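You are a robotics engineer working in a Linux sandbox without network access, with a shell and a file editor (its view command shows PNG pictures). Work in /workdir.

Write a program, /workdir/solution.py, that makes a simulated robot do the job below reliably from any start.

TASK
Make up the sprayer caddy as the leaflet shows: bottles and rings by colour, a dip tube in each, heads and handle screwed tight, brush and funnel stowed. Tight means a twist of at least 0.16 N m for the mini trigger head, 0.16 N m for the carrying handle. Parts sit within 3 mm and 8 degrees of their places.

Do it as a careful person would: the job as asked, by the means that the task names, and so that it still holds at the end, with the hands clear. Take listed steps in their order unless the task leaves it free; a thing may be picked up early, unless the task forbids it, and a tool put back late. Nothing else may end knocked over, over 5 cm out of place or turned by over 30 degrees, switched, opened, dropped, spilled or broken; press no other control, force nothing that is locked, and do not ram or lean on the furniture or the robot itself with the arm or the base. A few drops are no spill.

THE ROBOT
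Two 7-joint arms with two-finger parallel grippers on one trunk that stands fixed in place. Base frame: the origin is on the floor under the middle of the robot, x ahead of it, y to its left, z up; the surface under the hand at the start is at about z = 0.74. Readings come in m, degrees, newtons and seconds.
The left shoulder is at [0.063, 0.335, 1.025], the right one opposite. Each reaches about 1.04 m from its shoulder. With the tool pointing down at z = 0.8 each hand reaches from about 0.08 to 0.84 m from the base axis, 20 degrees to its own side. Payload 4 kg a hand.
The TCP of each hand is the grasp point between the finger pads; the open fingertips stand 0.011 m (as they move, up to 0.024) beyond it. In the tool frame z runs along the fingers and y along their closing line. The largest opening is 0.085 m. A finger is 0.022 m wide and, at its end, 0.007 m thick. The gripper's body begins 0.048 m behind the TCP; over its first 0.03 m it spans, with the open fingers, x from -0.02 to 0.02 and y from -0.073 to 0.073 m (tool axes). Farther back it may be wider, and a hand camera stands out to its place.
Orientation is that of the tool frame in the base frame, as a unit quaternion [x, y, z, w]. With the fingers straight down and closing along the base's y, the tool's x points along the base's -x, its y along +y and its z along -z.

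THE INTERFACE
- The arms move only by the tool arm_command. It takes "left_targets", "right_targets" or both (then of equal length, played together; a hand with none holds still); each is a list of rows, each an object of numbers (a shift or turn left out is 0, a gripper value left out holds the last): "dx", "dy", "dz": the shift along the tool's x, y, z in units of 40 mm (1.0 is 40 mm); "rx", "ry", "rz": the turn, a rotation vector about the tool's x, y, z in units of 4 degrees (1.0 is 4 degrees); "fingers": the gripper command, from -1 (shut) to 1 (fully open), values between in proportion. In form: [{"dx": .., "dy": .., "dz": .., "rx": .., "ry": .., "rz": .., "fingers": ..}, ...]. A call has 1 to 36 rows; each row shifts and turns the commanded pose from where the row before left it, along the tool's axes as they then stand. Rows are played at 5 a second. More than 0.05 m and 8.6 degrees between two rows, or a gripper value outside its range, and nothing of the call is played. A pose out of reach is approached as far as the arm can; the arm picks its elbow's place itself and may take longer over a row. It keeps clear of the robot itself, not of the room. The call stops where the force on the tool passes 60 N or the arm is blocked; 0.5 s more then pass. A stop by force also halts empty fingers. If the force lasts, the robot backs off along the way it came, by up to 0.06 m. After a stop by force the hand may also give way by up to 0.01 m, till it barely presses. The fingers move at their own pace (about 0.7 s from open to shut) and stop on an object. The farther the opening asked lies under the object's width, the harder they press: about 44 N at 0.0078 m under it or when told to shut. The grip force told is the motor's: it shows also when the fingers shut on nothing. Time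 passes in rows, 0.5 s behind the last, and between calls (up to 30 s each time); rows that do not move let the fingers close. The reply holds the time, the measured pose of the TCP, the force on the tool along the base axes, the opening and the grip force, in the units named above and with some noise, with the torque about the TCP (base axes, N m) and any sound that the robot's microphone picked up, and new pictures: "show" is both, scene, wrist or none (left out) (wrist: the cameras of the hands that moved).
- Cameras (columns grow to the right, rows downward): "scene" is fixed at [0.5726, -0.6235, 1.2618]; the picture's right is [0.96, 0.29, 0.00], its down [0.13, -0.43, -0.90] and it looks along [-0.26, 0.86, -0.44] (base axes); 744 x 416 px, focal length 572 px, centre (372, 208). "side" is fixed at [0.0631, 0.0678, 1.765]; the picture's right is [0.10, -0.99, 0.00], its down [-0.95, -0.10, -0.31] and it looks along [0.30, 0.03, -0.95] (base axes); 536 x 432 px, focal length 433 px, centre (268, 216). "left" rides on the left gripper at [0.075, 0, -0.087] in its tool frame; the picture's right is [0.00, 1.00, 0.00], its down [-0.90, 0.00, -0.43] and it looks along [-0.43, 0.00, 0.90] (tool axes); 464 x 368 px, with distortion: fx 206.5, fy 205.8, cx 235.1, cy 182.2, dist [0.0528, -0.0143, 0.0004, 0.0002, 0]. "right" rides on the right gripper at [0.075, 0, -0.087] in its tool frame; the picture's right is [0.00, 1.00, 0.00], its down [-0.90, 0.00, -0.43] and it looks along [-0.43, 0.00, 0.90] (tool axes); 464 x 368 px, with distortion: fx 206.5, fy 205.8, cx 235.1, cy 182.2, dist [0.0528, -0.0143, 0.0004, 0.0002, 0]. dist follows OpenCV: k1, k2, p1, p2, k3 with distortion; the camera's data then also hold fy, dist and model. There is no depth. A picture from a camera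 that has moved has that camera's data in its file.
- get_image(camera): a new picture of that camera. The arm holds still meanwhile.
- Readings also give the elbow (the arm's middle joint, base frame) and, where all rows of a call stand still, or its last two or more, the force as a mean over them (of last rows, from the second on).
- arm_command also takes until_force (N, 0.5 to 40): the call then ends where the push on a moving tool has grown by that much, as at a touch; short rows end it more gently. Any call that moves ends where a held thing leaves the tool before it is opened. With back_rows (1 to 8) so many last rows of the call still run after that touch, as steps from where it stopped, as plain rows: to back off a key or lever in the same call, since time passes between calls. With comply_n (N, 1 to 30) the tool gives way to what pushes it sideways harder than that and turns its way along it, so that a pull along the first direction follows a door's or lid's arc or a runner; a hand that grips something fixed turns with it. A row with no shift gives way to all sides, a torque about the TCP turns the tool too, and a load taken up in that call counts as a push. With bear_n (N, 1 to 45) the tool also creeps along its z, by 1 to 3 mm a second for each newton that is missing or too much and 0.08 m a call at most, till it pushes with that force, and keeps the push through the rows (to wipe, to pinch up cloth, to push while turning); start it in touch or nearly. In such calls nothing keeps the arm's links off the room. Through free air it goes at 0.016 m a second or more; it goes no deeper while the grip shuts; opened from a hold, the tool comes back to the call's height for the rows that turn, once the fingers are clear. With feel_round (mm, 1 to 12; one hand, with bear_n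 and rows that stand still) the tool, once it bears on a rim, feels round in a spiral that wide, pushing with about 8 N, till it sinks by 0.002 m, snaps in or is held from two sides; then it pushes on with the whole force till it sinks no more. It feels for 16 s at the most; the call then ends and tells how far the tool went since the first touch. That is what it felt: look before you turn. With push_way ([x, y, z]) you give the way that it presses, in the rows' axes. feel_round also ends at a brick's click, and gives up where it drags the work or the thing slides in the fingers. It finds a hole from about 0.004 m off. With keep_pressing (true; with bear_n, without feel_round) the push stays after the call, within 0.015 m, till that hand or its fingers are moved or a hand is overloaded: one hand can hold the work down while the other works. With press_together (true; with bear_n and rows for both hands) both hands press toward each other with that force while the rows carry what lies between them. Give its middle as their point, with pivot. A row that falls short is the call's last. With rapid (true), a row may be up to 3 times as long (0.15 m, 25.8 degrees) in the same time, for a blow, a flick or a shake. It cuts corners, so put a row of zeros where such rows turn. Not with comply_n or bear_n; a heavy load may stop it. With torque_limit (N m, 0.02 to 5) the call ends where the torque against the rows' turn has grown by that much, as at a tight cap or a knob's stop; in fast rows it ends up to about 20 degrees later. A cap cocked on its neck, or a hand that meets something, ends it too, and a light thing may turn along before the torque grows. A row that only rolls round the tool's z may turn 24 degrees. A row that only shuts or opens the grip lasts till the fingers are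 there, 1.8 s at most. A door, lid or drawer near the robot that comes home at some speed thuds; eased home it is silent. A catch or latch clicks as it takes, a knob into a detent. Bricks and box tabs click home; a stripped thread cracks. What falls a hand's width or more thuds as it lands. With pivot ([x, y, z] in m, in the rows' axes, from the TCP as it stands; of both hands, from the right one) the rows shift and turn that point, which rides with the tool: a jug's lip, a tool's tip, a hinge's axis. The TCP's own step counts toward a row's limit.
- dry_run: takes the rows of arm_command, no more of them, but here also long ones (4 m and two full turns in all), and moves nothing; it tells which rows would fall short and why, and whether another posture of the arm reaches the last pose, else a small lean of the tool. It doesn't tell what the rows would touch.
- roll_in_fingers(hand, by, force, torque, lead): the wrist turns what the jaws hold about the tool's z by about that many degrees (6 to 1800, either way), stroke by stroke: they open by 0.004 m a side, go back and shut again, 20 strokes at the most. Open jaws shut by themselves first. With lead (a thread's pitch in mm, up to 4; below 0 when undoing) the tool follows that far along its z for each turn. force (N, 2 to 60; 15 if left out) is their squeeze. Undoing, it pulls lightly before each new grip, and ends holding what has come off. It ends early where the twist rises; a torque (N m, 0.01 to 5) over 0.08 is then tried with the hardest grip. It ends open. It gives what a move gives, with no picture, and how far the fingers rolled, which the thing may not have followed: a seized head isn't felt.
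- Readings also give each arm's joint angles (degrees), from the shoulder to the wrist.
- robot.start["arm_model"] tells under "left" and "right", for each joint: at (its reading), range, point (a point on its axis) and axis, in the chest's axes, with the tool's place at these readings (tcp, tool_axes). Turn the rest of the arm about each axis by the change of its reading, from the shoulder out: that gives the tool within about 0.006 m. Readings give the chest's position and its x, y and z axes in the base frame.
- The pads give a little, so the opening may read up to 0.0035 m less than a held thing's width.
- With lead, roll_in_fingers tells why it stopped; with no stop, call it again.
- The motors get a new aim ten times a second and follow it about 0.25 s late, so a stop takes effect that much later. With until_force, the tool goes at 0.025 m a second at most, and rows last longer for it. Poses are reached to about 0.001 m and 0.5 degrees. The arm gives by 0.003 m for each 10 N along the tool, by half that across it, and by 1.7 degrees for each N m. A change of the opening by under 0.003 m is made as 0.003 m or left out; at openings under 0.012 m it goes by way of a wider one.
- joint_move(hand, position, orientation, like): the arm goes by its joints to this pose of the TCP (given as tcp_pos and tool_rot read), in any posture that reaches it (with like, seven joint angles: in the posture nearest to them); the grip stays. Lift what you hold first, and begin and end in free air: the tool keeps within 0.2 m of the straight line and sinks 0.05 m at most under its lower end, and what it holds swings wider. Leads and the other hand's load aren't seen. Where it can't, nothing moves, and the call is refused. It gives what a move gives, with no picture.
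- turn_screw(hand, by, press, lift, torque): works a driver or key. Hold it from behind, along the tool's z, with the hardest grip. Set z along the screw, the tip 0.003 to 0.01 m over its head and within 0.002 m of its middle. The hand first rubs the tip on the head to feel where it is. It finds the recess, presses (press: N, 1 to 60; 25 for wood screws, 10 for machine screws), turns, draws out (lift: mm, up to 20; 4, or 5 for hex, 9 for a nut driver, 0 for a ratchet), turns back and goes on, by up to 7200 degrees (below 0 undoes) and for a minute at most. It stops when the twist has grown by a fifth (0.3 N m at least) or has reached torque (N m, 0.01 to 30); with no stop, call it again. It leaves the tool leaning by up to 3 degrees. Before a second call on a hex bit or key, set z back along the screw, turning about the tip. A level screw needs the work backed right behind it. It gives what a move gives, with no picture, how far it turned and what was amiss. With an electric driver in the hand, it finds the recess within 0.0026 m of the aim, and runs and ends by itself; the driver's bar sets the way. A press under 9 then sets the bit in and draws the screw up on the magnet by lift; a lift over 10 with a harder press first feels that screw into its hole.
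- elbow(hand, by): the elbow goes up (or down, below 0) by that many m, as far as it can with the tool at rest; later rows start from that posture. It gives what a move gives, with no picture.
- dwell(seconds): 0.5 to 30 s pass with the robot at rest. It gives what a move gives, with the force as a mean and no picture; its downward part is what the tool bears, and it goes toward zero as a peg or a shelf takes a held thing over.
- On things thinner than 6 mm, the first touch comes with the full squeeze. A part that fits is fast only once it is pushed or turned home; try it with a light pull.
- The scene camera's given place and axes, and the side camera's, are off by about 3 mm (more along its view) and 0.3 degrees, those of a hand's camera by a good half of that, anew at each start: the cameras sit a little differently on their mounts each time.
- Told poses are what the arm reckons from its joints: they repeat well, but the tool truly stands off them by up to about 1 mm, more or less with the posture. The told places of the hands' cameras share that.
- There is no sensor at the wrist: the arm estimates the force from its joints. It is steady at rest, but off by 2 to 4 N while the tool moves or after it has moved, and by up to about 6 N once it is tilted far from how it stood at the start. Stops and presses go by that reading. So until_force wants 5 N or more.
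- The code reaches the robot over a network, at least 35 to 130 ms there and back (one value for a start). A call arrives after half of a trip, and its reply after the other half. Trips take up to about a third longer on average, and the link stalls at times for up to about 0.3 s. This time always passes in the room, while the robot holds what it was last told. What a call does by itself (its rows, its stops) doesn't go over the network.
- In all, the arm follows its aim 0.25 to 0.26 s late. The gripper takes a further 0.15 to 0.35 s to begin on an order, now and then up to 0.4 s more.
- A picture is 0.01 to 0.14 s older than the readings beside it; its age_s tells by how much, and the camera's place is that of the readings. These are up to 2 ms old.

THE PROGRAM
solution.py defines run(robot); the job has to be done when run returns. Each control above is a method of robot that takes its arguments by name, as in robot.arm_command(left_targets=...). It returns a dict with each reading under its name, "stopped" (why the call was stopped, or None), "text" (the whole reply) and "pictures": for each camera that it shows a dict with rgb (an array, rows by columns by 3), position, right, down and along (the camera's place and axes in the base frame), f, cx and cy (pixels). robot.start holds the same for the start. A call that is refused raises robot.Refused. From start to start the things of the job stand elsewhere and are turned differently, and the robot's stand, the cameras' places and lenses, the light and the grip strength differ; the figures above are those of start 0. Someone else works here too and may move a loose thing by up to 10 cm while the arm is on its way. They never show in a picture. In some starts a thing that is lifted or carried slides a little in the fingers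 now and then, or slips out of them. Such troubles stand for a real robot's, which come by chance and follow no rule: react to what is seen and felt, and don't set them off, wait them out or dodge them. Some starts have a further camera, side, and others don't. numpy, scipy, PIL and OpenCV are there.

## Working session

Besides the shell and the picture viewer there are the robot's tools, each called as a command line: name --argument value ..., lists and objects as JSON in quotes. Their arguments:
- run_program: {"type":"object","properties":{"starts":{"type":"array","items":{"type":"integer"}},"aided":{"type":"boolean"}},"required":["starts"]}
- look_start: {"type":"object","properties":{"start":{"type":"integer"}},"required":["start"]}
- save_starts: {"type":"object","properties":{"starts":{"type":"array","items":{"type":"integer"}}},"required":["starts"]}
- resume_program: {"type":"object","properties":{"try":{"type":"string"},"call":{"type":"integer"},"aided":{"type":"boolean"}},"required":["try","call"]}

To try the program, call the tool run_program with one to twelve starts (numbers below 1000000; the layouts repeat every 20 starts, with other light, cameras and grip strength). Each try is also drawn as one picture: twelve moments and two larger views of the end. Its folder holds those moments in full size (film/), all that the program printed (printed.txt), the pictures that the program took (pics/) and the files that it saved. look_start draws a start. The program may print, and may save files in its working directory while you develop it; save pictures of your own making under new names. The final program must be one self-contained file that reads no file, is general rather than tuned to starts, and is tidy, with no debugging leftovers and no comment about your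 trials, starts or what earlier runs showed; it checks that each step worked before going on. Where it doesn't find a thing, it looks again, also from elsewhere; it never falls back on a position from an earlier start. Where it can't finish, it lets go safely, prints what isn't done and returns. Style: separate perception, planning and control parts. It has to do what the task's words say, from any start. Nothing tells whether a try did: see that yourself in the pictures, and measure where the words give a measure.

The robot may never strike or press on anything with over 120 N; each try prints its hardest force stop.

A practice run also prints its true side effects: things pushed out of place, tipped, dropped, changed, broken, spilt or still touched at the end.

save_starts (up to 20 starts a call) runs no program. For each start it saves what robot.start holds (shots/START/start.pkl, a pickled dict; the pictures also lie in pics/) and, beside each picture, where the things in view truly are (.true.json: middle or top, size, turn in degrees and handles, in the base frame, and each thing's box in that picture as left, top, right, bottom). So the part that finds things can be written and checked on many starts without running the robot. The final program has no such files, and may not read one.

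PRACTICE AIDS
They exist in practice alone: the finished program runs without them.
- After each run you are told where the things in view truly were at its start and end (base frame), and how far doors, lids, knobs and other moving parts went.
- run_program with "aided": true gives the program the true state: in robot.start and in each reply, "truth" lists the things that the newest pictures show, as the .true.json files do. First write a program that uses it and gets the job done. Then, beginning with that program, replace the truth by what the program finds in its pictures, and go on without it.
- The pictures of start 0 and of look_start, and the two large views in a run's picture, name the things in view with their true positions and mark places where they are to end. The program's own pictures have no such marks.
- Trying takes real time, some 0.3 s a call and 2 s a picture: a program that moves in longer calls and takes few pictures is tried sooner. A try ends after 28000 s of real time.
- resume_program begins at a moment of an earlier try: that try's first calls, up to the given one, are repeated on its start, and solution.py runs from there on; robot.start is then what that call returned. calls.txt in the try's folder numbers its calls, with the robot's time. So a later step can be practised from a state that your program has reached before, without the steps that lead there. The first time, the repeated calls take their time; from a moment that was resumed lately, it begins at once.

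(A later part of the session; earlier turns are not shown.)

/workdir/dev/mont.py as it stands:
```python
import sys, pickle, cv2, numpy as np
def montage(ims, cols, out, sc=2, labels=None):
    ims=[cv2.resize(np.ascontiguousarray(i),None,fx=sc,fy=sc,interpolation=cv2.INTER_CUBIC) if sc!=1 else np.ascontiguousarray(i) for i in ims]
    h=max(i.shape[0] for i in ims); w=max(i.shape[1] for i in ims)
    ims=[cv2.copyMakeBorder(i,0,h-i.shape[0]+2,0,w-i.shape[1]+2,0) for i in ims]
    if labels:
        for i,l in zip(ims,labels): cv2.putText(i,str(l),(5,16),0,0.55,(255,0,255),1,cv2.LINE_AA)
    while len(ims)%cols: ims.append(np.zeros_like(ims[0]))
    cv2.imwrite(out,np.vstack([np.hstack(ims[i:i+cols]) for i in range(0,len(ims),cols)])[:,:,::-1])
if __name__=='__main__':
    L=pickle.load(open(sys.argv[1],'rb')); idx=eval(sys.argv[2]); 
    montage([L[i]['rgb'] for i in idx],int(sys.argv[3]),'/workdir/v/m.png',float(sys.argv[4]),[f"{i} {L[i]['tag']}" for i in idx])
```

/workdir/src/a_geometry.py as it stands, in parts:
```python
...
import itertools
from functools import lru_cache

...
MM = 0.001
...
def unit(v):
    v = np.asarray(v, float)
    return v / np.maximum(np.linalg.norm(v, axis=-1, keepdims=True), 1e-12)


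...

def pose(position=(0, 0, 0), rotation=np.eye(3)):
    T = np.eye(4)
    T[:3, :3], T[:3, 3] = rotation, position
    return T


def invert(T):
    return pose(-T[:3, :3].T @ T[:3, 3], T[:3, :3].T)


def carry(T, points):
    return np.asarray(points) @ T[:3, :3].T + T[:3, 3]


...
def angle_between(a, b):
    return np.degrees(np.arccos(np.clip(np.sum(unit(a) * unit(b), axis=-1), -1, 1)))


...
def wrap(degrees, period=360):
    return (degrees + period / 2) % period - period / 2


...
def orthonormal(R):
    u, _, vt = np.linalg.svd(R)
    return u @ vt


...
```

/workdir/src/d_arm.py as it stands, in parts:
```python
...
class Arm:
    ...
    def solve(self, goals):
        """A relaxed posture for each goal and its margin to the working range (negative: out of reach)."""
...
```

View /workdir/v/m.png

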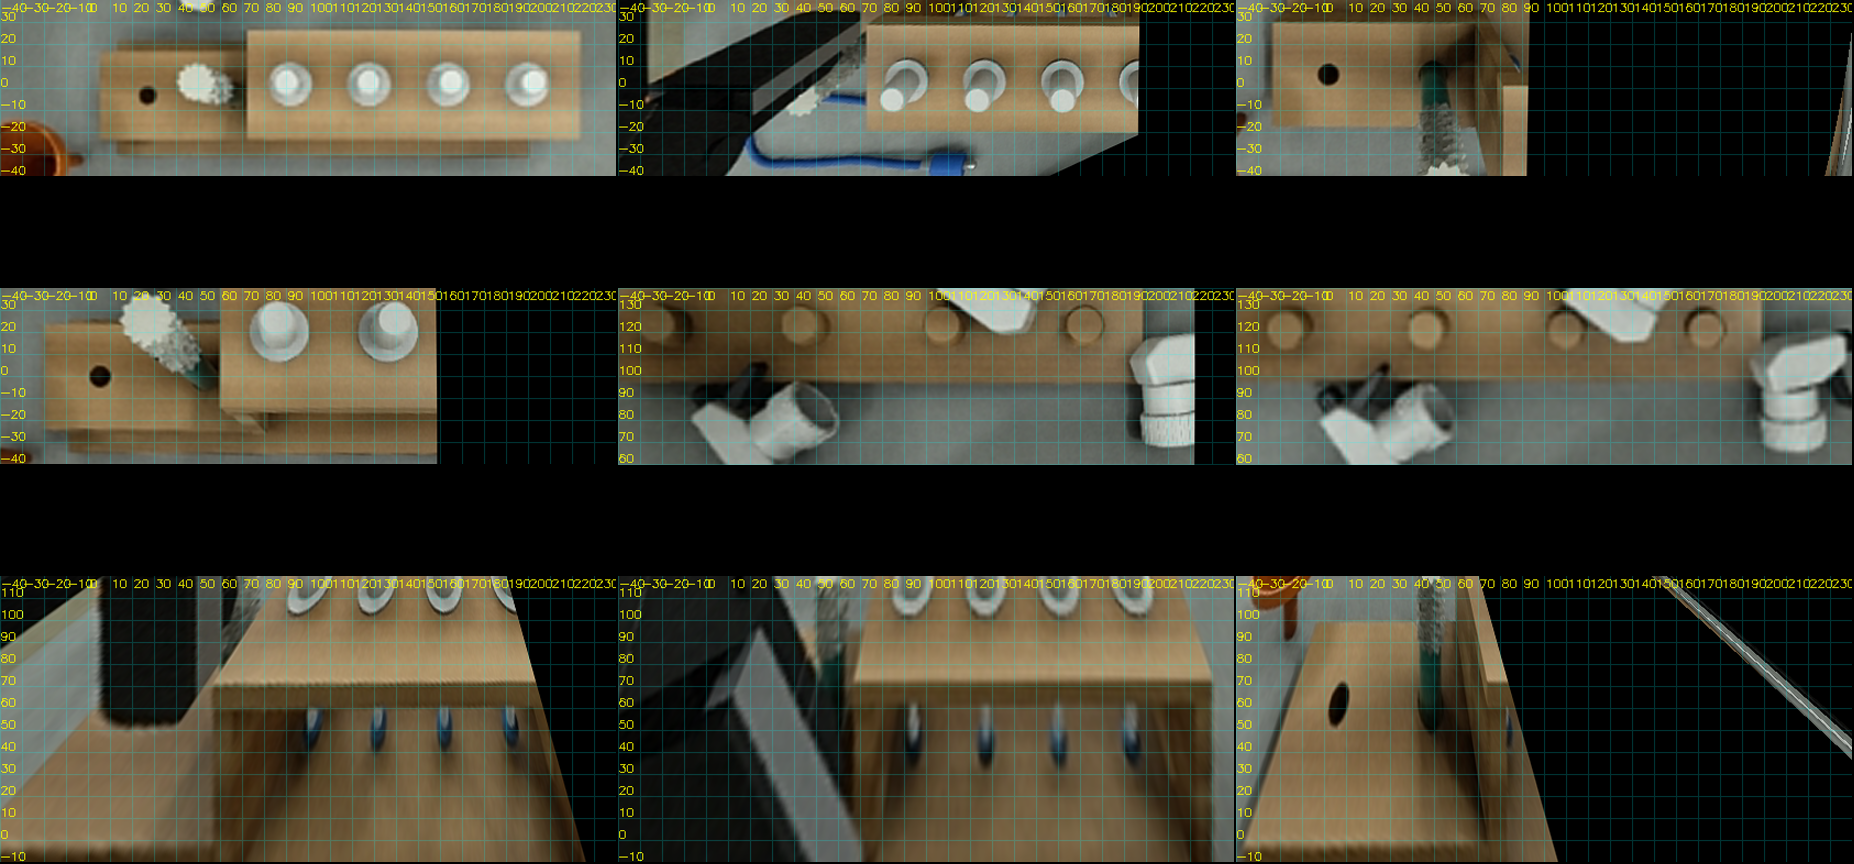

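```bash
cd /workdir; sed -i 's/^from functools import lru_cache/from dataclasses import dataclass, field\nfrom functools import cached_property, lru_cache/' src/a_geometry.py; cat > src/b_solids.py <<'E'
# ======================================================================================
# Part models: every thing is a union of convex solids, each with a tone (its look)
# ======================================================================================

def box(xs, ys, zs):
    return np.array(list(itertools.product(xs, ys, zs)), float)


def lathe(*profile, sides=24):
    """Circles (radius, height) round the z axis."""
    angles = (np.arange(sides) + 0.5) * 2 * np.pi / sides
    return np.vstack([np.c_[1.004 * r * np.cos(angles), 1.004 * r * np.sin(angles), np.full(sides, z)]
                      for r, z in profile])


def slab(half_x, half_y, corner, *heights):
    """Rectangles with round corners."""
    angles = np.radians(np.linspace(0, 90, 4))
    quarter = np.c_[half_x - corner + corner * np.cos(angles), half_y - corner + corner * np.sin(angles)]
    return np.array([(sx * x, sy * y, z) for x, y in quarter for sx in (-1, 1) for sy in (-1, 1) for z in heights])


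def mirrored(*corners):
    """Corners (x, y, z) together with their images at -y."""
    return np.vstack([corners, np.array(corners) * [1, -1, 1]])


def rounded(points, radius):
    """The solid that a ball sweeps while its centre stays within the points."""
    ball = unit([v for v in itertools.product((-1, 0, 1), repeat=3) if any(v)])
    return (np.asarray(points, float)[:, None] + radius * ball).reshape(-1, 3)


def spread_directions(count):
    z = 1 - (2 * np.arange(count) + 1) / count
    angles = np.arange(count) * np.pi * (3 - np.sqrt(5))
    return np.c_[np.sqrt(1 - z * z) * np.cos(angles), np.sqrt(1 - z * z) * np.sin(angles), z]


class Solid:
    """The convex hull of points given in millimetres."""

    def __init__(self, points, tone=None):
        self.hull = ConvexHull(np.asarray(points, float) * MM)
        self.tone = tone
        self.corners = self.hull.points[self.hull.vertices]
        _, first = np.unique(np.round(self.hull.equations, 5) + 0.0, axis=0, return_index=True)
        self.planes = self.hull.equations[first]

    def edges(self):
        """Rows of: both ends and the normals of both faces."""
        hull = self.hull
        face, side = np.nonzero(hull.neighbors > np.arange(len(hull.neighbors))[:, None])
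        ends = [hull.points[hull.simplices[face, (side + k) % 3]] for k in (1, 2)]
        normals = [hull.equations[face, :3], hull.equations[hull.neighbors[face, side], :3]]
        return np.stack(ends + normals, axis=1)[angle_between(*normals) > 0.5]

    def scatter(self, spacing):
        """Evenly spread surface points, their normals and the area that each stands for."""
        triangles = self.hull.points[self.hull.simplices]
        areas = np.linalg.norm(np.cross(*(triangles[:, 1:] - triangles[:, :1]).transpose(1, 0, 2)), axis=1) / 2
        count = max(12, int(areas.sum() / spacing ** 2))
        random = np.random.default_rng(0)
        faces = random.choice(len(areas), 12 * count, p=areas / areas.sum())
        points = np.einsum("nk,nkj->nj", random.dirichlet(np.ones(3), len(faces)), triangles[faces])
        chosen, nearest = [], np.ones(len(points))
        for _ in range(count):
            chosen.append(np.argmax(nearest))
            nearest = np.minimum(nearest, np.linalg.norm(points - points[chosen[-1]], axis=1))
        return points[chosen], self.hull.equations[faces[chosen], :3], np.full(count, areas.sum() / count)


class Shape:
    """Solids in one frame. Marks are skins and openings that are seen but do not count as matter."""

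    SIGHTS = spread_directions(160)

    def __init__(self, solids, marks=(), spacing=5.0):
        self.solids, self.faces, self.spacing = list(solids), list(solids) + list(marks), spacing * MM
        self.corners = np.vstack([solid.corners for solid in self.solids])
        self.low, self.high = self.corners.min(axis=0), self.corners.max(axis=0)
        self.centre = (self.low + self.high) / 2
        self.radius = np.linalg.norm(self.corners - self.centre, axis=1).max()
        self.planes = np.vstack([solid.planes for solid in self.solids])
        self.firsts = np.cumsum([0] + [len(solid.planes) for solid in self.solids[:-1]])

    def distance(self, points):
        """A lower bound of the distance to the shape; negative inside."""
        heights = points @ self.planes[:, :3].T + self.planes[:, 3]
        return np.maximum.reduceat(heights, self.firsts, axis=1).min(axis=1)

    def hides(self, eyes, points, slack=0.35 * MM):
        """Whether the shape, made thinner by the slack, lies between the eyes and the points."""
        at_point = points @ self.planes[:, :3].T + self.planes[:, 3] + slack
        at_eye = np.atleast_2d(eyes) @ self.planes[:, :3].T + self.planes[:, 3] + slack
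        with np.errstate(divide="ignore", invalid="ignore"):
            crossing = at_eye / (at_eye - at_point)
        enter = np.where(at_eye > 0, np.where(at_point > 0, 2.0, crossing), 0.0)
        leave = np.where((at_eye <= 0) & (at_point > 0), crossing, 1.0)
        return (np.maximum.reduceat(enter, self.firsts, axis=1)
                < np.minimum.reduceat(leave, self.firsts, axis=1)).any(axis=1)

    @cached_property
    def edges(self):
        """All edges, the face that each belongs to and whether it is a sharp one."""
        lists = [face.edges() for face in self.faces]
        edges = np.vstack(lists)
        owners = np.repeat(np.arange(len(lists)), [len(rows) for rows in lists])
        return edges, owners, angle_between(edges[:, 2], edges[:, 3]) > 55

    @cached_property
    def skin(self):
        """Surface points that have a tone: place, normal, area, tone and from where they can be seen."""
        parts = []
        for face in self.faces:
            if face.tone:
                points, normals, areas = face.scatter(self.spacing)
                keep = np.ones(len(points), bool)
                for other in self.faces:
                    if other is not face:
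                        keep &= (points @ other.planes[:, :3].T + other.planes[:, 3]).max(axis=1) > 1e-6
                parts.append((points[keep], normals[keep], areas[keep], np.full(keep.sum(), face.tone, object)))
        points, normals, areas, tones = (np.concatenate(column) for column in zip(*parts))
        in_sight = np.array([~self.hides(points + sight, points) for sight in self.SIGHTS])
        return points, normals, areas, tones, in_sight

    @cached_property
    def probes(self):
        """Surface points, dense enough to stand for the shape when it is checked against others."""
        points = np.vstack([self.corners] + [solid.scatter(self.spacing)[0] for solid in self.solids])
        points = points[self.distance(points) > -0.2 * MM]
        return points[np.unique(np.round(points / (0.6 * self.spacing)), axis=0, return_index=True)[1]]


@dataclass(eq=False)
class Thing:
    """A shape at a pose: in the base frame or, while a hand holds it, in that hand's tool frame."""
    kind: str
    shape: Shape
    pose: np.ndarray
    colour: str = None
    hand: str = None

    @property
    def centre(self):
        return carry(self.pose, self.shape.centre)

    @property
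    def name(self):
        return f"{self.colour} {self.kind}" if self.colour else self.kind

    def at(self, new_pose, hand=None):
        return Thing(self.kind, self.shape, new_pose, self.colour, hand)


E
cat > dev/pshapes.py <<'E'
"""parametric copies of the shapes, for measuring them (development only)"""
COLOURS=dict(blue=(-50,50),red=(50,50),yellow=(-50,-50),green=(50,-50))
def p_caddy(half=88,corner=12,top=35,pocket=22,s0=75,s1=84,sl=20,hb=6.5,hf=5,yb=65,yf=65,stud=4,studtop=50):
    marks=[Solid(lathe((hb,top),(hb,top+.1),sides=16)+[0,yb,0],'dark'),Solid(lathe((hf,top),(hf,top+.1),sides=16)+[0,-yf,0],'dark')]
    for c,(x,y) in COLOURS.items():
        sx,sy=np.sign([x,y]); z=(top-.1,top+.1)
        marks+=[Solid(box((x-pocket,x+pocket),(y-pocket,y+pocket),z),'dark'),Solid(box((sx*s0,sx*s1),(y-sl,y+sl),z),c),Solid(box((x-sl,x+sl),(sy*s0,sy*s1),z),c)]
    return Shape([Solid(slab(half,half,corner,0,top)),Solid(lathe((stud,top),(stud,studtop),sides=12))],marks,8)
def p_bottle(c='green',half=21,corner=4,h=72,sr=15,sh=78,neck=9.7,l0=35,l1=67,foot=1.5,bore=7.5,top=101):
    return Shape([Solid(np.vstack([slab(half-foot,half-foot,corner,0),slab(half,half,corner,foot,h),lathe((sr,sh))]),'white'),Solid(lathe((neck,sh),(neck,top)),'white')],
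      [Solid(slab(half+.15,half+.15,corner,l0,l1),c),Solid(lathe((bore,top-.1),(bore,top+.1)))],8)
def p_ring(c='green',r=16.5,h=9,ri=10.75):
    return Shape([Solid(lathe((r,0),(r,h),sides=32),c)],[Solid(lathe((ri,-.1),(ri,.1),sides=32)),Solid(lathe((ri,h-.1),(ri,h+.1),sides=32))],3.5)
def p_tube(knob=6,fl=10,f0=84.5,f1=86,plug=6,p0=68,p1=72,tip=4.5,stem=2.1,filt=4.25,fh=10,top=98):
    return Shape([Solid(lathe((knob,f1),(knob,top)),'white'),Solid(lathe((fl,f0),(fl,f1)),'white'),Solid(lathe((tip,p0),(plug,p1),(plug,f0)),'white'),Solid(lathe((stem,fh),(stem,p0),sides=12),'white'),Solid(lathe((filt,0),(filt,fh),sides=16),'blue')],[],3.5)
def p_brush(r=6,h=64,rb=7.5,top=100):
    return Shape([Solid(lathe((r,0),(r,h)),'teal'),Solid(lathe((rb,h),(rb,top)),'white')],[],4.5)
def p_funnel(r=4.5,r0=4.5,h=32.5,c=55.5,R=22,Ri=20.5,top=64):
    return Shape([Solid(lathe((r0,0),(r,h),sides=16),'orange'),Solid(lathe((r,h),(R,c),(R,top),sides=32),'orange')],[Solid(lathe((Ri,top-.1),(Ri,top+.1),sides=32),'orange')],5)
def p_head(cr=13.5,ch=13,nr=11.7,nh=26,bore=11,rad=2.5,ax=-9,az=28.5,bx=-12,bz=35,tx=-4,tz=43.5,fx=23.5,fz1=41,fz0=35,ux=9,uz=28.5,wb=7,wt=6.5,wf=4.5,n0=26,n1=35.5,nz=38,nzr=5.2,t0x=18,t0z=29,t1x=24.5,t1z=32,t2x=31,t2z=10,t3x=27,t3z=9,tw=4.3):
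    body=rounded(mirrored((ax,wb,az),(bx,wb,bz),(tx,wt,tz),(fx,wf,fz1),(fx,wf,fz0),(ux,wb,uz)),rad)
    return Shape([Solid(lathe((cr,0),(cr,ch)),'white'),Solid(lathe((nr,ch),(nr,nh)),'white'),Solid(body,'white'),
      Solid(lathe((nzr,n0-1),(nzr,n1-1),(nzr-1,n1),sides=16)[:,[2,1,0]]+[0,0,nz],'black'),Solid(mirrored((t0x,tw,t0z),(t1x,tw,t1z),(t2x,tw,t2z),(t3x,tw,t3z)),'black')],[Solid(lathe((bore,-.1),(bore,.1)))],4.5)
def p_handle(R=19,h=6,b0=10,b1=8,bh=30,r=8,top=150,bl=30,bw=7,bt=18,rad=4,hole=4.5):
    return Shape([Solid(lathe((R,0),(R,h),sides=32),'black'),Solid(lathe((b0,h),(b1,bh)),'black'),Solid(lathe((r,bh),(r,top-bt+1)),'black'),
      Solid(rounded(box((rad-bl,bl-rad),(rad-bw,bw-rad),(top-bt+rad,top-rad)),rad),'black')],[Solid(lathe((hole,-.1),(hole,.1),sides=16))],6)
def p_rack(x0=-25,x1=71,x2=221,hw=24,low=36,top=95,th=8,base=8,bw=32,b0=-25,b1=221,post=6):
    y=(-hw,hw)
    return Shape([Solid(box((b0,b1),(-bw,bw),(0,base)),'wood'),Solid(box((x0,x1),y,(base,low)),'wood'),Solid(box((x1,x2),y,(top-th,top)),'wood'),Solid(box((x1,x1+post),y,(base,top-th)),'wood'),Solid(box((x2-post,x2),y,(base,top-th)),'wood')],[Solid(lathe((5,low-.1),(5,low+.1),sides=12),'dark')],14)
def p_board(hl=119.5,hw=25,h=10,pr=8.7,ph=22,pitch=63):
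    return Shape([Solid(box((-hl,hl),(-hw,hw),(0,h)),'wood')]+[Solid(lathe((pr,h),(pr,ph),sides=16)+[k*pitch,0,0],'wood') for k in(-1.5,-.5,.5,1.5)],[],12)
def tipmm(w): return 11+np.sqrt(57.5**2-(37-(85.4-w)/2)**2)-44
def p_fingers(w,px=11,pt=7.5,cr=3,bx=8,b0=6.5,b1=11,bt=13.5,dy=0,dz=0):
    S=[]; t=tipmm(w)+dz; y=w/2+dy
    for s in(1,-1):
        pad=np.array([(sx*x,yy,z) for sx in(1,-1) for yy in(y,y+pt) for x,z in((px,t-37.5),(px,t-cr),(px-cr*.3,t-cr*.3),(px-cr,t))])
        back=np.array([(sx*bx,yy,z) for sx in(1,-1) for yy,z in((y+pt,t-b0),(y+bt,t-b1),(y+bt,t-37.5),(y+pt,t-37.5))])
        S+=[Solid(pad*[1,s,1],'dark'),Solid(back*[1,s,1],'dark')]
    return Shape(S)
E
cat > src/c_vision.py <<'E'
# ======================================================================================
# Perception: pictures
# ======================================================================================

TABLE = 0.74


def ramp(values, start, end):
    return np.clip((values - start) / (end - start), 0, 1)


def sample(image, pixels):
    """Bilinear values of an image at (..., 2) pixel positions."""
    flat = pixels.reshape(-1, 2).astype(np.float32)
    padded = np.vstack([flat, np.zeros((-len(flat) % 256, 2), np.float32)]).reshape(-1, 256, 2)
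    values = cv2.remap(image, padded, None, cv2.INTER_LINEAR, borderMode=cv2.BORDER_REPLICATE)
    return values.reshape(-1, *image.shape[2:])[:len(flat)].reshape(pixels.shape[:-1] + image.shape[2:])


class View:
    """A picture with its camera's pose and the state of both hands when it was taken."""

    # Tones with a hue: middle and half width of the hue in degrees, and the saturation from which they count.
    HUES = dict(red=(3, 9, 0.45), orange=(21, 9, 0.70), wood=(29, 10, 0.33), yellow=(48, 9, 0.55),
                green=(128, 26, 0.33), teal=(178, 20, 0.35), blue=(219, 18, 0.35))

    def __init__(self, picture, mount_error, hand, tools, openings, table_colour=None):
        self.rgb = picture["rgb"]
        self.size = np.array(self.rgb.shape[1::-1])
        axes = orthonormal(np.array([picture["right"], picture["down"], picture["along"]]).T)
        self.pose = pose(picture["position"], axes) @ mount_error
        self.focal = np.array([picture["f"], picture.get("fy", picture["f"])])
        self.middle = np.array([picture["cx"], picture["cy"]])
        self.distortion = np.array(picture.get("dist", np.zeros(5)), float)
        self.hand, self.tools, self.openings = hand, dict(tools), dict(openings)
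        self.table_colour = self._measure_table(table_colour)
        self._tones = {}

    @property
    def eye(self):
        return self.pose[:3, 3]

    def project(self, points):
        """Pixel positions and depths of points given in the base frame."""
        local = (points - self.eye) @ self.pose[:3, :3]
        depth = local[..., 2]
        xy = local[..., :2] / np.maximum(depth, 0.01)[..., None]
        r2 = np.minimum(np.sum(xy * xy, axis=-1, keepdims=True), 2.5)
        k1, k2, p1, p2 = self.distortion[:4]
        xy = xy * (1 + r2 * (k1 + k2 * r2) + 2 * (xy @ [[p2], [p1]])) + r2 * [p2, p1]
        return xy * self.focal + self.middle, depth

    def covers(self, pixels, depth, border=2):
        return (depth > 0.02) & np.all((pixels > border) & (pixels < self.size - 1 - border), axis=-1)

    def placed(self, thing):
        """The thing's pose in the base frame at the time of the picture."""
        return self.tools[thing.hand] @ thing.pose if thing.hand else thing.pose

    @cached_property
    def grippers(self):
        return [Thing("gripper", gripper_shape(round(self.openings[hand], 3)), np.eye(4), hand=hand)
                for hand in self.tools]

    def hidden(self, points, things, slack=0.35 * MM):
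        """Which points lie behind one of the things."""
        hidden = np.zeros(len(points), bool)
        for thing in things:
            back = invert(self.placed(thing))
            eye, local = carry(back, self.eye), carry(back, points)
            rays = local - eye
            share = np.clip(rays @ (thing.shape.centre - eye) / np.sum(rays * rays, axis=1), 0, 1)
            near = np.linalg.norm(eye + share[:, None] * rays - thing.shape.centre, axis=1) < thing.shape.radius
            near &= ~hidden
            if near.any():
                hidden[near] = thing.shape.hides(eye, local[near], slack)
        return hidden

    def silhouette(self, things, tones=None, grow=2):
        """The pixels that the things cover; with tones, only their solids of these tones."""
        mask = np.zeros(self.rgb.shape[:2], np.uint8)
        for thing in things:
            for solid in thing.shape.faces:
                if tones is None or solid.tone in tones:
                    pixels, depth = self.project(carry(self.placed(thing), solid.corners))
                    if depth.min() > 0.012:
                        cv2.fillConvexPoly(mask, cv2.convexHull(np.round(pixels).astype(np.int32)), 1)
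        return cv2.dilate(mask, np.ones((2 * grow + 1,) * 2, np.uint8)) > 0

    @cached_property
    def masked(self):
        return self.silhouette(self.grippers, grow=3)

    def _measure_table(self, before):
        """The colour of the bare table, which is the white balance of this picture."""
        points = box(np.arange(0.3, 0.72, 0.006), np.arange(-0.25, 0.47, 0.006), [TABLE])
        pixels, depth = self.project(points)
        pixels = pixels[self.covers(pixels, depth)].astype(int)
        pixels = pixels[~self.masked[pixels[:, 1], pixels[:, 0]]]
        colours = np.log(self.rgb[pixels[:, 1], pixels[:, 0]] + 4.0)
        colours = colours[np.ptp(colours, axis=1) < 0.5]
        if len(colours) < 300:
            return before if before is not None else np.median(self.rgb, axis=(0, 1))
        colour = np.median(colours, axis=0) if before is None else np.log(before + 4.0)
        for _ in range(3):
            offsets = colours - colour
            alike = offsets[(np.ptp(offsets, axis=1) < 0.09) & (np.abs(offsets.mean(axis=1)) < 0.45)]
            if len(alike) > 150:
                colour = colour + np.median(alike, axis=0)
        return np.exp(colour) - 4.0

    def _hue_saturation_value(self):
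        return cv2.split(cv2.cvtColor((self.rgb / self.table_colour).astype(np.float32), cv2.COLOR_RGB2HSV))

    def tone(self, name):
        """How well each pixel fits a tone, from 0 to 255."""
        if name not in self._tones:
            hue, saturation, value = self._hue_saturation_value()
            if name in self.HUES:
                middle, width, least = self.HUES[name]
                fit = (ramp(np.abs(wrap(hue - middle)), width + 4, width - 3)
                       * ramp(saturation, least - 0.1, least + 0.08) * ramp(value, 0.12, 0.25))
                if name == "wood":
                    fit *= ramp(saturation, 0.9, 0.78)
            elif name == "white":
                plain = (saturation < 0.15) & (value > 0.6) & (value < 1.3) & ~self.masked
                level = np.clip(np.where(plain, value, 1.0)[::8, ::8] * 128, 0, 255).astype(np.uint8)
                level = cv2.resize(cv2.medianBlur(level, 13), tuple(self.size)) / np.float32(128)
                fit = ramp(value / level, 0.98, 1.25) * ramp(saturation, 0.3, 0.18)
            else:
                fit = ramp(value, *((0.55, 0.38) if name == "black" else (0.7, 0.3))) * ramp(saturation * value, 0.2, 0.12)
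            self._tones[name] = (255 * fit).astype(np.uint8)
        return self._tones[name]


# ======================================================================================
# Perception: fitting the edges of models to pictures
# ======================================================================================

def visible_edges(view, thing, others, step=2.5):
    """Points along the thing's visible edges: place, pixel, outward normal in the picture, depth and tone."""
    T = view.placed(thing)
    edges, owners, sharp = thing.shape.edges
    to_eye = unit(carry(invert(T), view.eye) - edges[:, 0])
    facing = np.einsum("nkj,nj->nk", edges[:, 2:], to_eye)
    outline = facing[:, 0] * facing[:, 1] < 0
    keep = outline | (sharp & (facing.min(axis=1) > 0.1))
    edges, owners, outline, facing = edges[keep], owners[keep], outline[keep], facing[keep]
    starts, ends = carry(T, edges[:, 0]), carry(T, edges[:, 1])
    lengths = np.linalg.norm(view.project(ends)[0] - view.project(starts)[0], axis=1).clip(0, 400)
    limits = np.r_[0, np.cumsum(lengths)]
    step = max(step, limits[-1] / 600)
    marks = np.arange(step / 2, limits[-1], step)
    index = np.searchsorted(limits, marks) - 1
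    along = (ends - starts)[index]
    points = starts[index] + along * ((marks - limits[index]) / lengths[index])[:, None]
    pixels, depth = view.project(points)
    normals = unit(view.project(points + 0.2 * MM * unit(along))[0] - pixels) @ [[0, 1], [-1, 0]]
    outward = np.sum(edges[:, 2:] * np.abs(facing[:, ::-1, None]), axis=1)[index] @ T[:3, :3].T
    normals *= np.sign(np.sum((view.project(points + 0.2 * MM * unit(outward))[0] - pixels) * normals, axis=1) + 1e-9)[:, None]
    keep = view.covers(pixels, depth, 4)
    keep[keep] = ~view.hidden(points[keep], [thing])
    keep[keep] = ~view.hidden(points[keep], [other for other in others if other is not thing])
    if thing.kind != "fingers":
        keep[keep] = ~view.hidden(points[keep], view.grippers, slack=-1 * MM)
    if not thing.hand:
        keep &= points[:, 2] > TABLE - 3 * MM
    tones = np.array([face.tone for face in thing.shape.faces], object)[owners]
    is_mark = owners >= len(thing.shape.solids)
    tones[~outline & ~is_mark] = None
    return points[keep], pixels[keep], normals[keep], depth[keep], tones[index][keep]


def edge_candidates(view, pixels, normals, tones, reach):
    """Offsets along the normals, in pixels, where the picture has an edge, and how much each one counts."""
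    offsets = np.arange(-reach - 1.5, reach + 1.6, 0.5)
    line = pixels[:, None] + offsets[:, None] * normals[:, None]
    beside = (normals @ [[0, 1], [-1, 0]])[:, None]
    image = view.rgb.astype(np.float32)
    profile = sum(sample(image, line + k * beside) for k in (-1, 0, 1)) / 3
    contrast = np.linalg.norm(profile[:, 3:] - profile[:, :-3], axis=2)
    before, peak, after = contrast[:, :-2], contrast[:, 1:-1], contrast[:, 2:]
    places = (offsets[:-3] + 0.75)[1:-1] + 0.25 * np.clip((after - before) / np.maximum(2 * peak - before - after, 1e-6), -1, 1)
    relative = peak / (profile.mean(axis=2)[:, 2:-3] + 40)
    weights = np.where((peak > before) & (peak >= after), ramp(relative, 0.025, 0.16), 0)
    neighbours = cv2.dilate(peak.astype(np.float32), np.ones((1, 11), np.uint8))
    weights *= ramp(peak / np.maximum(neighbours, 1e-6), 0.15, 0.6)
    best = np.argsort(-weights, axis=1)[:, :5]
    places, weights = np.take_along_axis(places, best, 1), np.take_along_axis(weights, best, 1)
    drop = np.zeros_like(weights)
    for tone in set(tones) - {None}:
        rows = tones == tone
        spots = pixels[rows, None] + places[rows, :, None] * normals[rows, None]
        inside, outside = (sample(view.tone(tone), spots + k * normals[rows, None]) / 255 for k in (-1.7, 1.7))
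        drop[rows] = inside - outside
    return places, weights * np.interp(drop, [-0.5, 0, 0.5], [0.15, 0.45, 1.0])


@dataclass(eq=False)
class Unknown:
    """A thing whose pose is sought, with the spread (mm and degrees, along its frame's parent axes) it may have."""
    thing: Thing
    shift: tuple
    tilt: tuple
    pivot: np.ndarray = None
    support: float = 0.0      # share of its visible edges that the pictures bear out
    seen: int = 0             # number of visible edge points
    per_view: dict = field(default_factory=dict)


def nudge(T, change, pivot):
    R = Rotation.from_rotvec(change[3:]).as_matrix()
    return pose(pivot + R @ (T[:3, 3] - pivot) + change[:3], R @ T[:3, :3])


def fit_edges(unknowns, views, others=(), floating=(), blurs=(3.0, 2.0, 1.3, 0.9, 0.7)):
    """Moves the unknowns' things so that their edges meet the pictures' edges.

    The cameras of the floating views may move a little too, so that these only tell how the things stand to each other.
    """
    floating = list(floating)
    things = [unknown.thing for unknown in unknowns]
    others = things + [other for other in others if other not in things]
    spreads = [np.r_[np.broadcast_to(u.shift, 3) * MM, np.radians(np.broadcast_to(u.tilt, 3))] for u in unknowns]
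    spreads += [np.r_[[1.5 * MM] * 3, [np.radians(0.15)] * 3]] * len(floating)
    prior = np.concatenate(spreads) ** -2.0
    moved = np.zeros(len(prior))
    pivots = [u.thing.centre if u.pivot is None else np.array(u.pivot, float) for u in unknowns]
    for blur in blurs:
        blocks = []
        for (k, unknown), view in itertools.product(enumerate(unknowns), views):
            thing = unknown.thing
            points, pixels, normals, depth, tones = visible_edges(view, thing, others)
            if not len(points):
                continue
            rays = (pixels - view.middle) / view.focal
            pull = np.c_[normals, -np.sum(normals * rays, axis=1)] @ view.pose[:3, :3].T * (view.focal[0] / depth)[:, None]
            parent = view.tools[thing.hand] if thing.hand else np.eye(4)
            J = np.zeros((len(points), len(prior)))
            J[:, 6 * k:6 * k + 3] = pull @ parent[:3, :3]
            J[:, 6 * k + 3:6 * k + 6] = np.cross(points - carry(parent, pivots[k]), pull) @ parent[:3, :3]
            if view in floating and thing.hand != view.hand:
                v = 6 * (len(unknowns) + floating.index(view))
                J[:, v:v + 6] = -np.hstack([pull, np.cross(points - view.eye, pull)])
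            blocks.append((unknown, view, J, *edge_candidates(view, pixels, normals, tones, np.ceil(2.5 * blur))))
        if not blocks:
            break
        J, places, weights = (np.vstack([block[i] for block in blocks]) for i in (2, 3, 4))
        change = np.zeros(len(prior))
        for _ in range(6):
            odds = weights * np.exp(-0.5 * ((places - (J @ change)[:, None]) / blur) ** 2)
            total = odds.sum(axis=1)
            target = np.sum(odds * places, axis=1) / np.maximum(total, 1e-9)
            weighted = J.T * total / (total + 0.12) / (0.5 + 0.6 * blur) ** 2
            change = np.linalg.solve(weighted @ J + np.diag(prior), weighted @ target - prior * moved)
        moved += change
        for k, thing in enumerate(things):
            thing.pose = nudge(thing.pose, change[6 * k:6 * k + 6], pivots[k])
            pivots[k] = pivots[k] + change[6 * k:6 * k + 3]
        for k, view in enumerate(floating, len(things)):
            view.pose = nudge(view.pose, change[6 * k:6 * k + 6], view.eye)
    for unknown in unknowns:
        unknown.per_view = {}
    for unknown, view, J, places, weights in blocks:
        met = ramp(weights, 0.03, 0.3) * np.exp(-0.5 * ((places - (J @ change)[:, None]) / 0.8) ** 2)
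        unknown.per_view[view] = (met.max(axis=1).mean(), len(met))
    for unknown in unknowns:
        unknown.seen = sum(count for _, count in unknown.per_view.values())
        unknown.support = sum(share * count for share, count in unknown.per_view.values()) / max(unknown.seen, 1)


E
cat > dev/pgrip.py <<'E'
@lru_cache(maxsize=None)
def gripper_shape(opening):
    w=opening/MM; t=tipmm(w); y=w/2
    a=0.8*(1-w/85.4); knee=np.array([30.6+31.5*np.cos(a)+4.1*np.sin(a),-83.5+31.5*np.sin(a)-4.1*np.cos(a)])
    def link(p,q,r,hx): return np.array([(x,c[0]+r*np.cos(k),c[1]+r*np.sin(k)) for x in(-hx,hx) for c in(p,q) for k in np.arange(8)*np.pi/4])
    side=[box((-11,11),(y,y+7.5),(t-37.5,t)),box((-8,8),(y+7.5,y+13.5),(t-44,t-6.5)),link((y+9,t-44.5),(y+25.5,t-51),7,13.5),link((y+25.5,t-51),knee,7,7),link((30.6,-83.5),knee,8,8),link((13.2,-77.5),(y+7.5,t-44.5),6,19.5)]
    S=[Solid(p*[1,s,1],'black') for p in side for s in(1,-1)]
    S+=[Solid(np.vstack([box((-18,18),(-20,20),[-49]),box((-30,30),(-42,42),(-75,-100))]),'black'),Solid(lathe((41,-100),(41,-160),sides=12),'black'),Solid(box((-55,-30),(-16,16),(-83,-127)),'black'),
        Solid(mirrored((66,14,-92),(84,14,-83),(98,14,-110),(81,14,-121),(40,8,-125)),'black'),Solid(box((40,92),(-46,46),(-125,-180)),'black')]
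    return Shape(S)
E
cat > dev/dv.py <<'E'
"""development helpers for perception"""
import sys,pickle,glob,time,os
sys.path.insert(0,'/workdir/dev')
for f in ('src/a_geometry.py','src/b_solids.py','dev/pshapes.py','dev/pgrip.py','src/c_vision.py'): exec(compile(open('/workdir/'+f).read(),'/workdir/'+f,'exec'))
from mont import montage
np.set_printoptions(precision=3,suppress=True,linewidth=170)
def load(r): return pickle.load(open(sorted(glob.glob(f'/workdir/runs/{r}*/log.pkl'))[0],'rb'))
def mkview(p,mount=None):
    st=p['state']; tools={h:pose(st[h+'_tcp_pos'],Rotation.from_quat(st[h+'_tool_rot']).as_matrix()) for h in('left','right')}
    return View(p,np.eye(4) if mount is None else mount,p['cam'] if p['cam'] in tools else None,tools,{h:st[h+'_opening'] for h in tools})
def overlay(view,things,others=(),sc=3,around=None,half=None,size=None):
    im=cv2.resize(view.rgb,None,fx=sc,fy=sc,interpolation=cv2.INTER_CUBIC); allp=[]
    for t in things:
        _,px,_,_,_=visible_edges(view,t,list(things)+list(others),step=1.5); allp.append(px)
        for u in px: cv2.circle(im,tuple(np.round(((u+.5)*sc-.5)*16).astype(int)),10,(255,0,255),-1,cv2.LINE_AA,4)
    if around is not None:
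        c,d=view.project(np.array(around)); r=half*view.focal[0]/d*sc; c=(c+.5)*sc-.5; k=size/(2*r)
        im=cv2.warpAffine(im,np.array([[k,0,size/2-k*c[0]],[0,k,size/2-k*c[1]]]),(size,size),flags=cv2.INTER_AREA if k<1 else cv2.INTER_LINEAR)
    return im
def closeup(view,thing,others=(),size=300,pad=1.15):
    c=carry(view.placed(thing),thing.shape.centre); half=thing.shape.radius*pad
    d=view.project(c)[1]; sc=max(1,min(8,int(np.ceil(size/(2*half*view.focal[0]/max(d,.02))))))
    return overlay(view,[thing],others,sc,c,half,size)
def truths(L):
    T={}
    for p in L:
        t=p['start'].get('truth') if p['tag']=='start' else p.get('truth')
        t=(t['things'] if isinstance(t,dict) else t) or []
        for k in t: T[(k['name'],tuple(k['centre']))]=k
    return list(T.values())
E
cat > dev/t1.py <<'E'
from dv import *
ims=[]
for s in (0,5,8):
    L=load(f'016_start{s}')
    for i in (3,4,7,14):
        v=mkview(L[i]); h=v.hand
        th=Thing('fingers',p_fingers(v.openings[h]/MM),np.eye(4),hand=h)
        u=Unknown(th,2.0,0.17,pivot=[0.075,0,-0.087]); t=time.time()
        fit_edges([u],[v],blurs=(4,3,2,1.3,.9,.7))
        print(s,i,h,v.openings[h],th.pose[:3,3]/MM,round(u.support,2),u.seen,round(time.time()-t,2),v.table_colour)
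        im=overlay(v,[th],sc=3); ims.append(im[570:900,350:1050] if i<7 else im[570:900,450:950])
montage(ims[4:12:1][:2]+ims[8:10]+[ims[6],ims[7]],2,'/workdir/v/m.png',1.3)
E
cd dev; python3 t1.py
```

```text
0 3 left 0.0853 [-0.097 -0.865 -1.77 ] 0.44 413 0.02 [139. 134. 115.]
0 4 right 0.0853 [-1.971  1.     1.853] 0.5 391 0.02 [115. 113.  98.]
0 7 left 0.04 [-0.015 -0.703 -2.126] 0.52 332 0.02 [129. 123. 106.]
0 14 right 0.04 [-1.902  0.788  1.985] 0.52 317 0.02 [114. 112.  97.]
5 3 left 0.084 [-1.924  2.794  1.622] 0.45 388 0.02 [111. 117. 110.]
5 4 right 0.0852 [-1.165 -0.597  1.202] 0.48 393 0.02 [117. 123. 115.]
5 7 left 0.0399 [-1.489  2.628  1.534] 0.44 320 0.02 [115. 122. 114.]
5 14 right 0.0405 [-1.633 -1.044  1.665] 0.48 320 0.02 [110. 116. 109.]
8 3 left 0.0848 [ 1.634 -0.655 -2.95 ] 0.47 419 0.02 [121. 118. 102.]
8 4 right 0.0851 [-0.867 -1.662  1.335] 0.37 394 0.02 [139. 130. 107.]
8 7 left 0.0403 [ 2.096 -1.036 -0.93 ] 0.38 329 0.02 [134. 130. 114.]
8 14 right 0.04 [-0.001 -1.503  0.991] 0.43 321 0.02 [149. 139. 116.]
```

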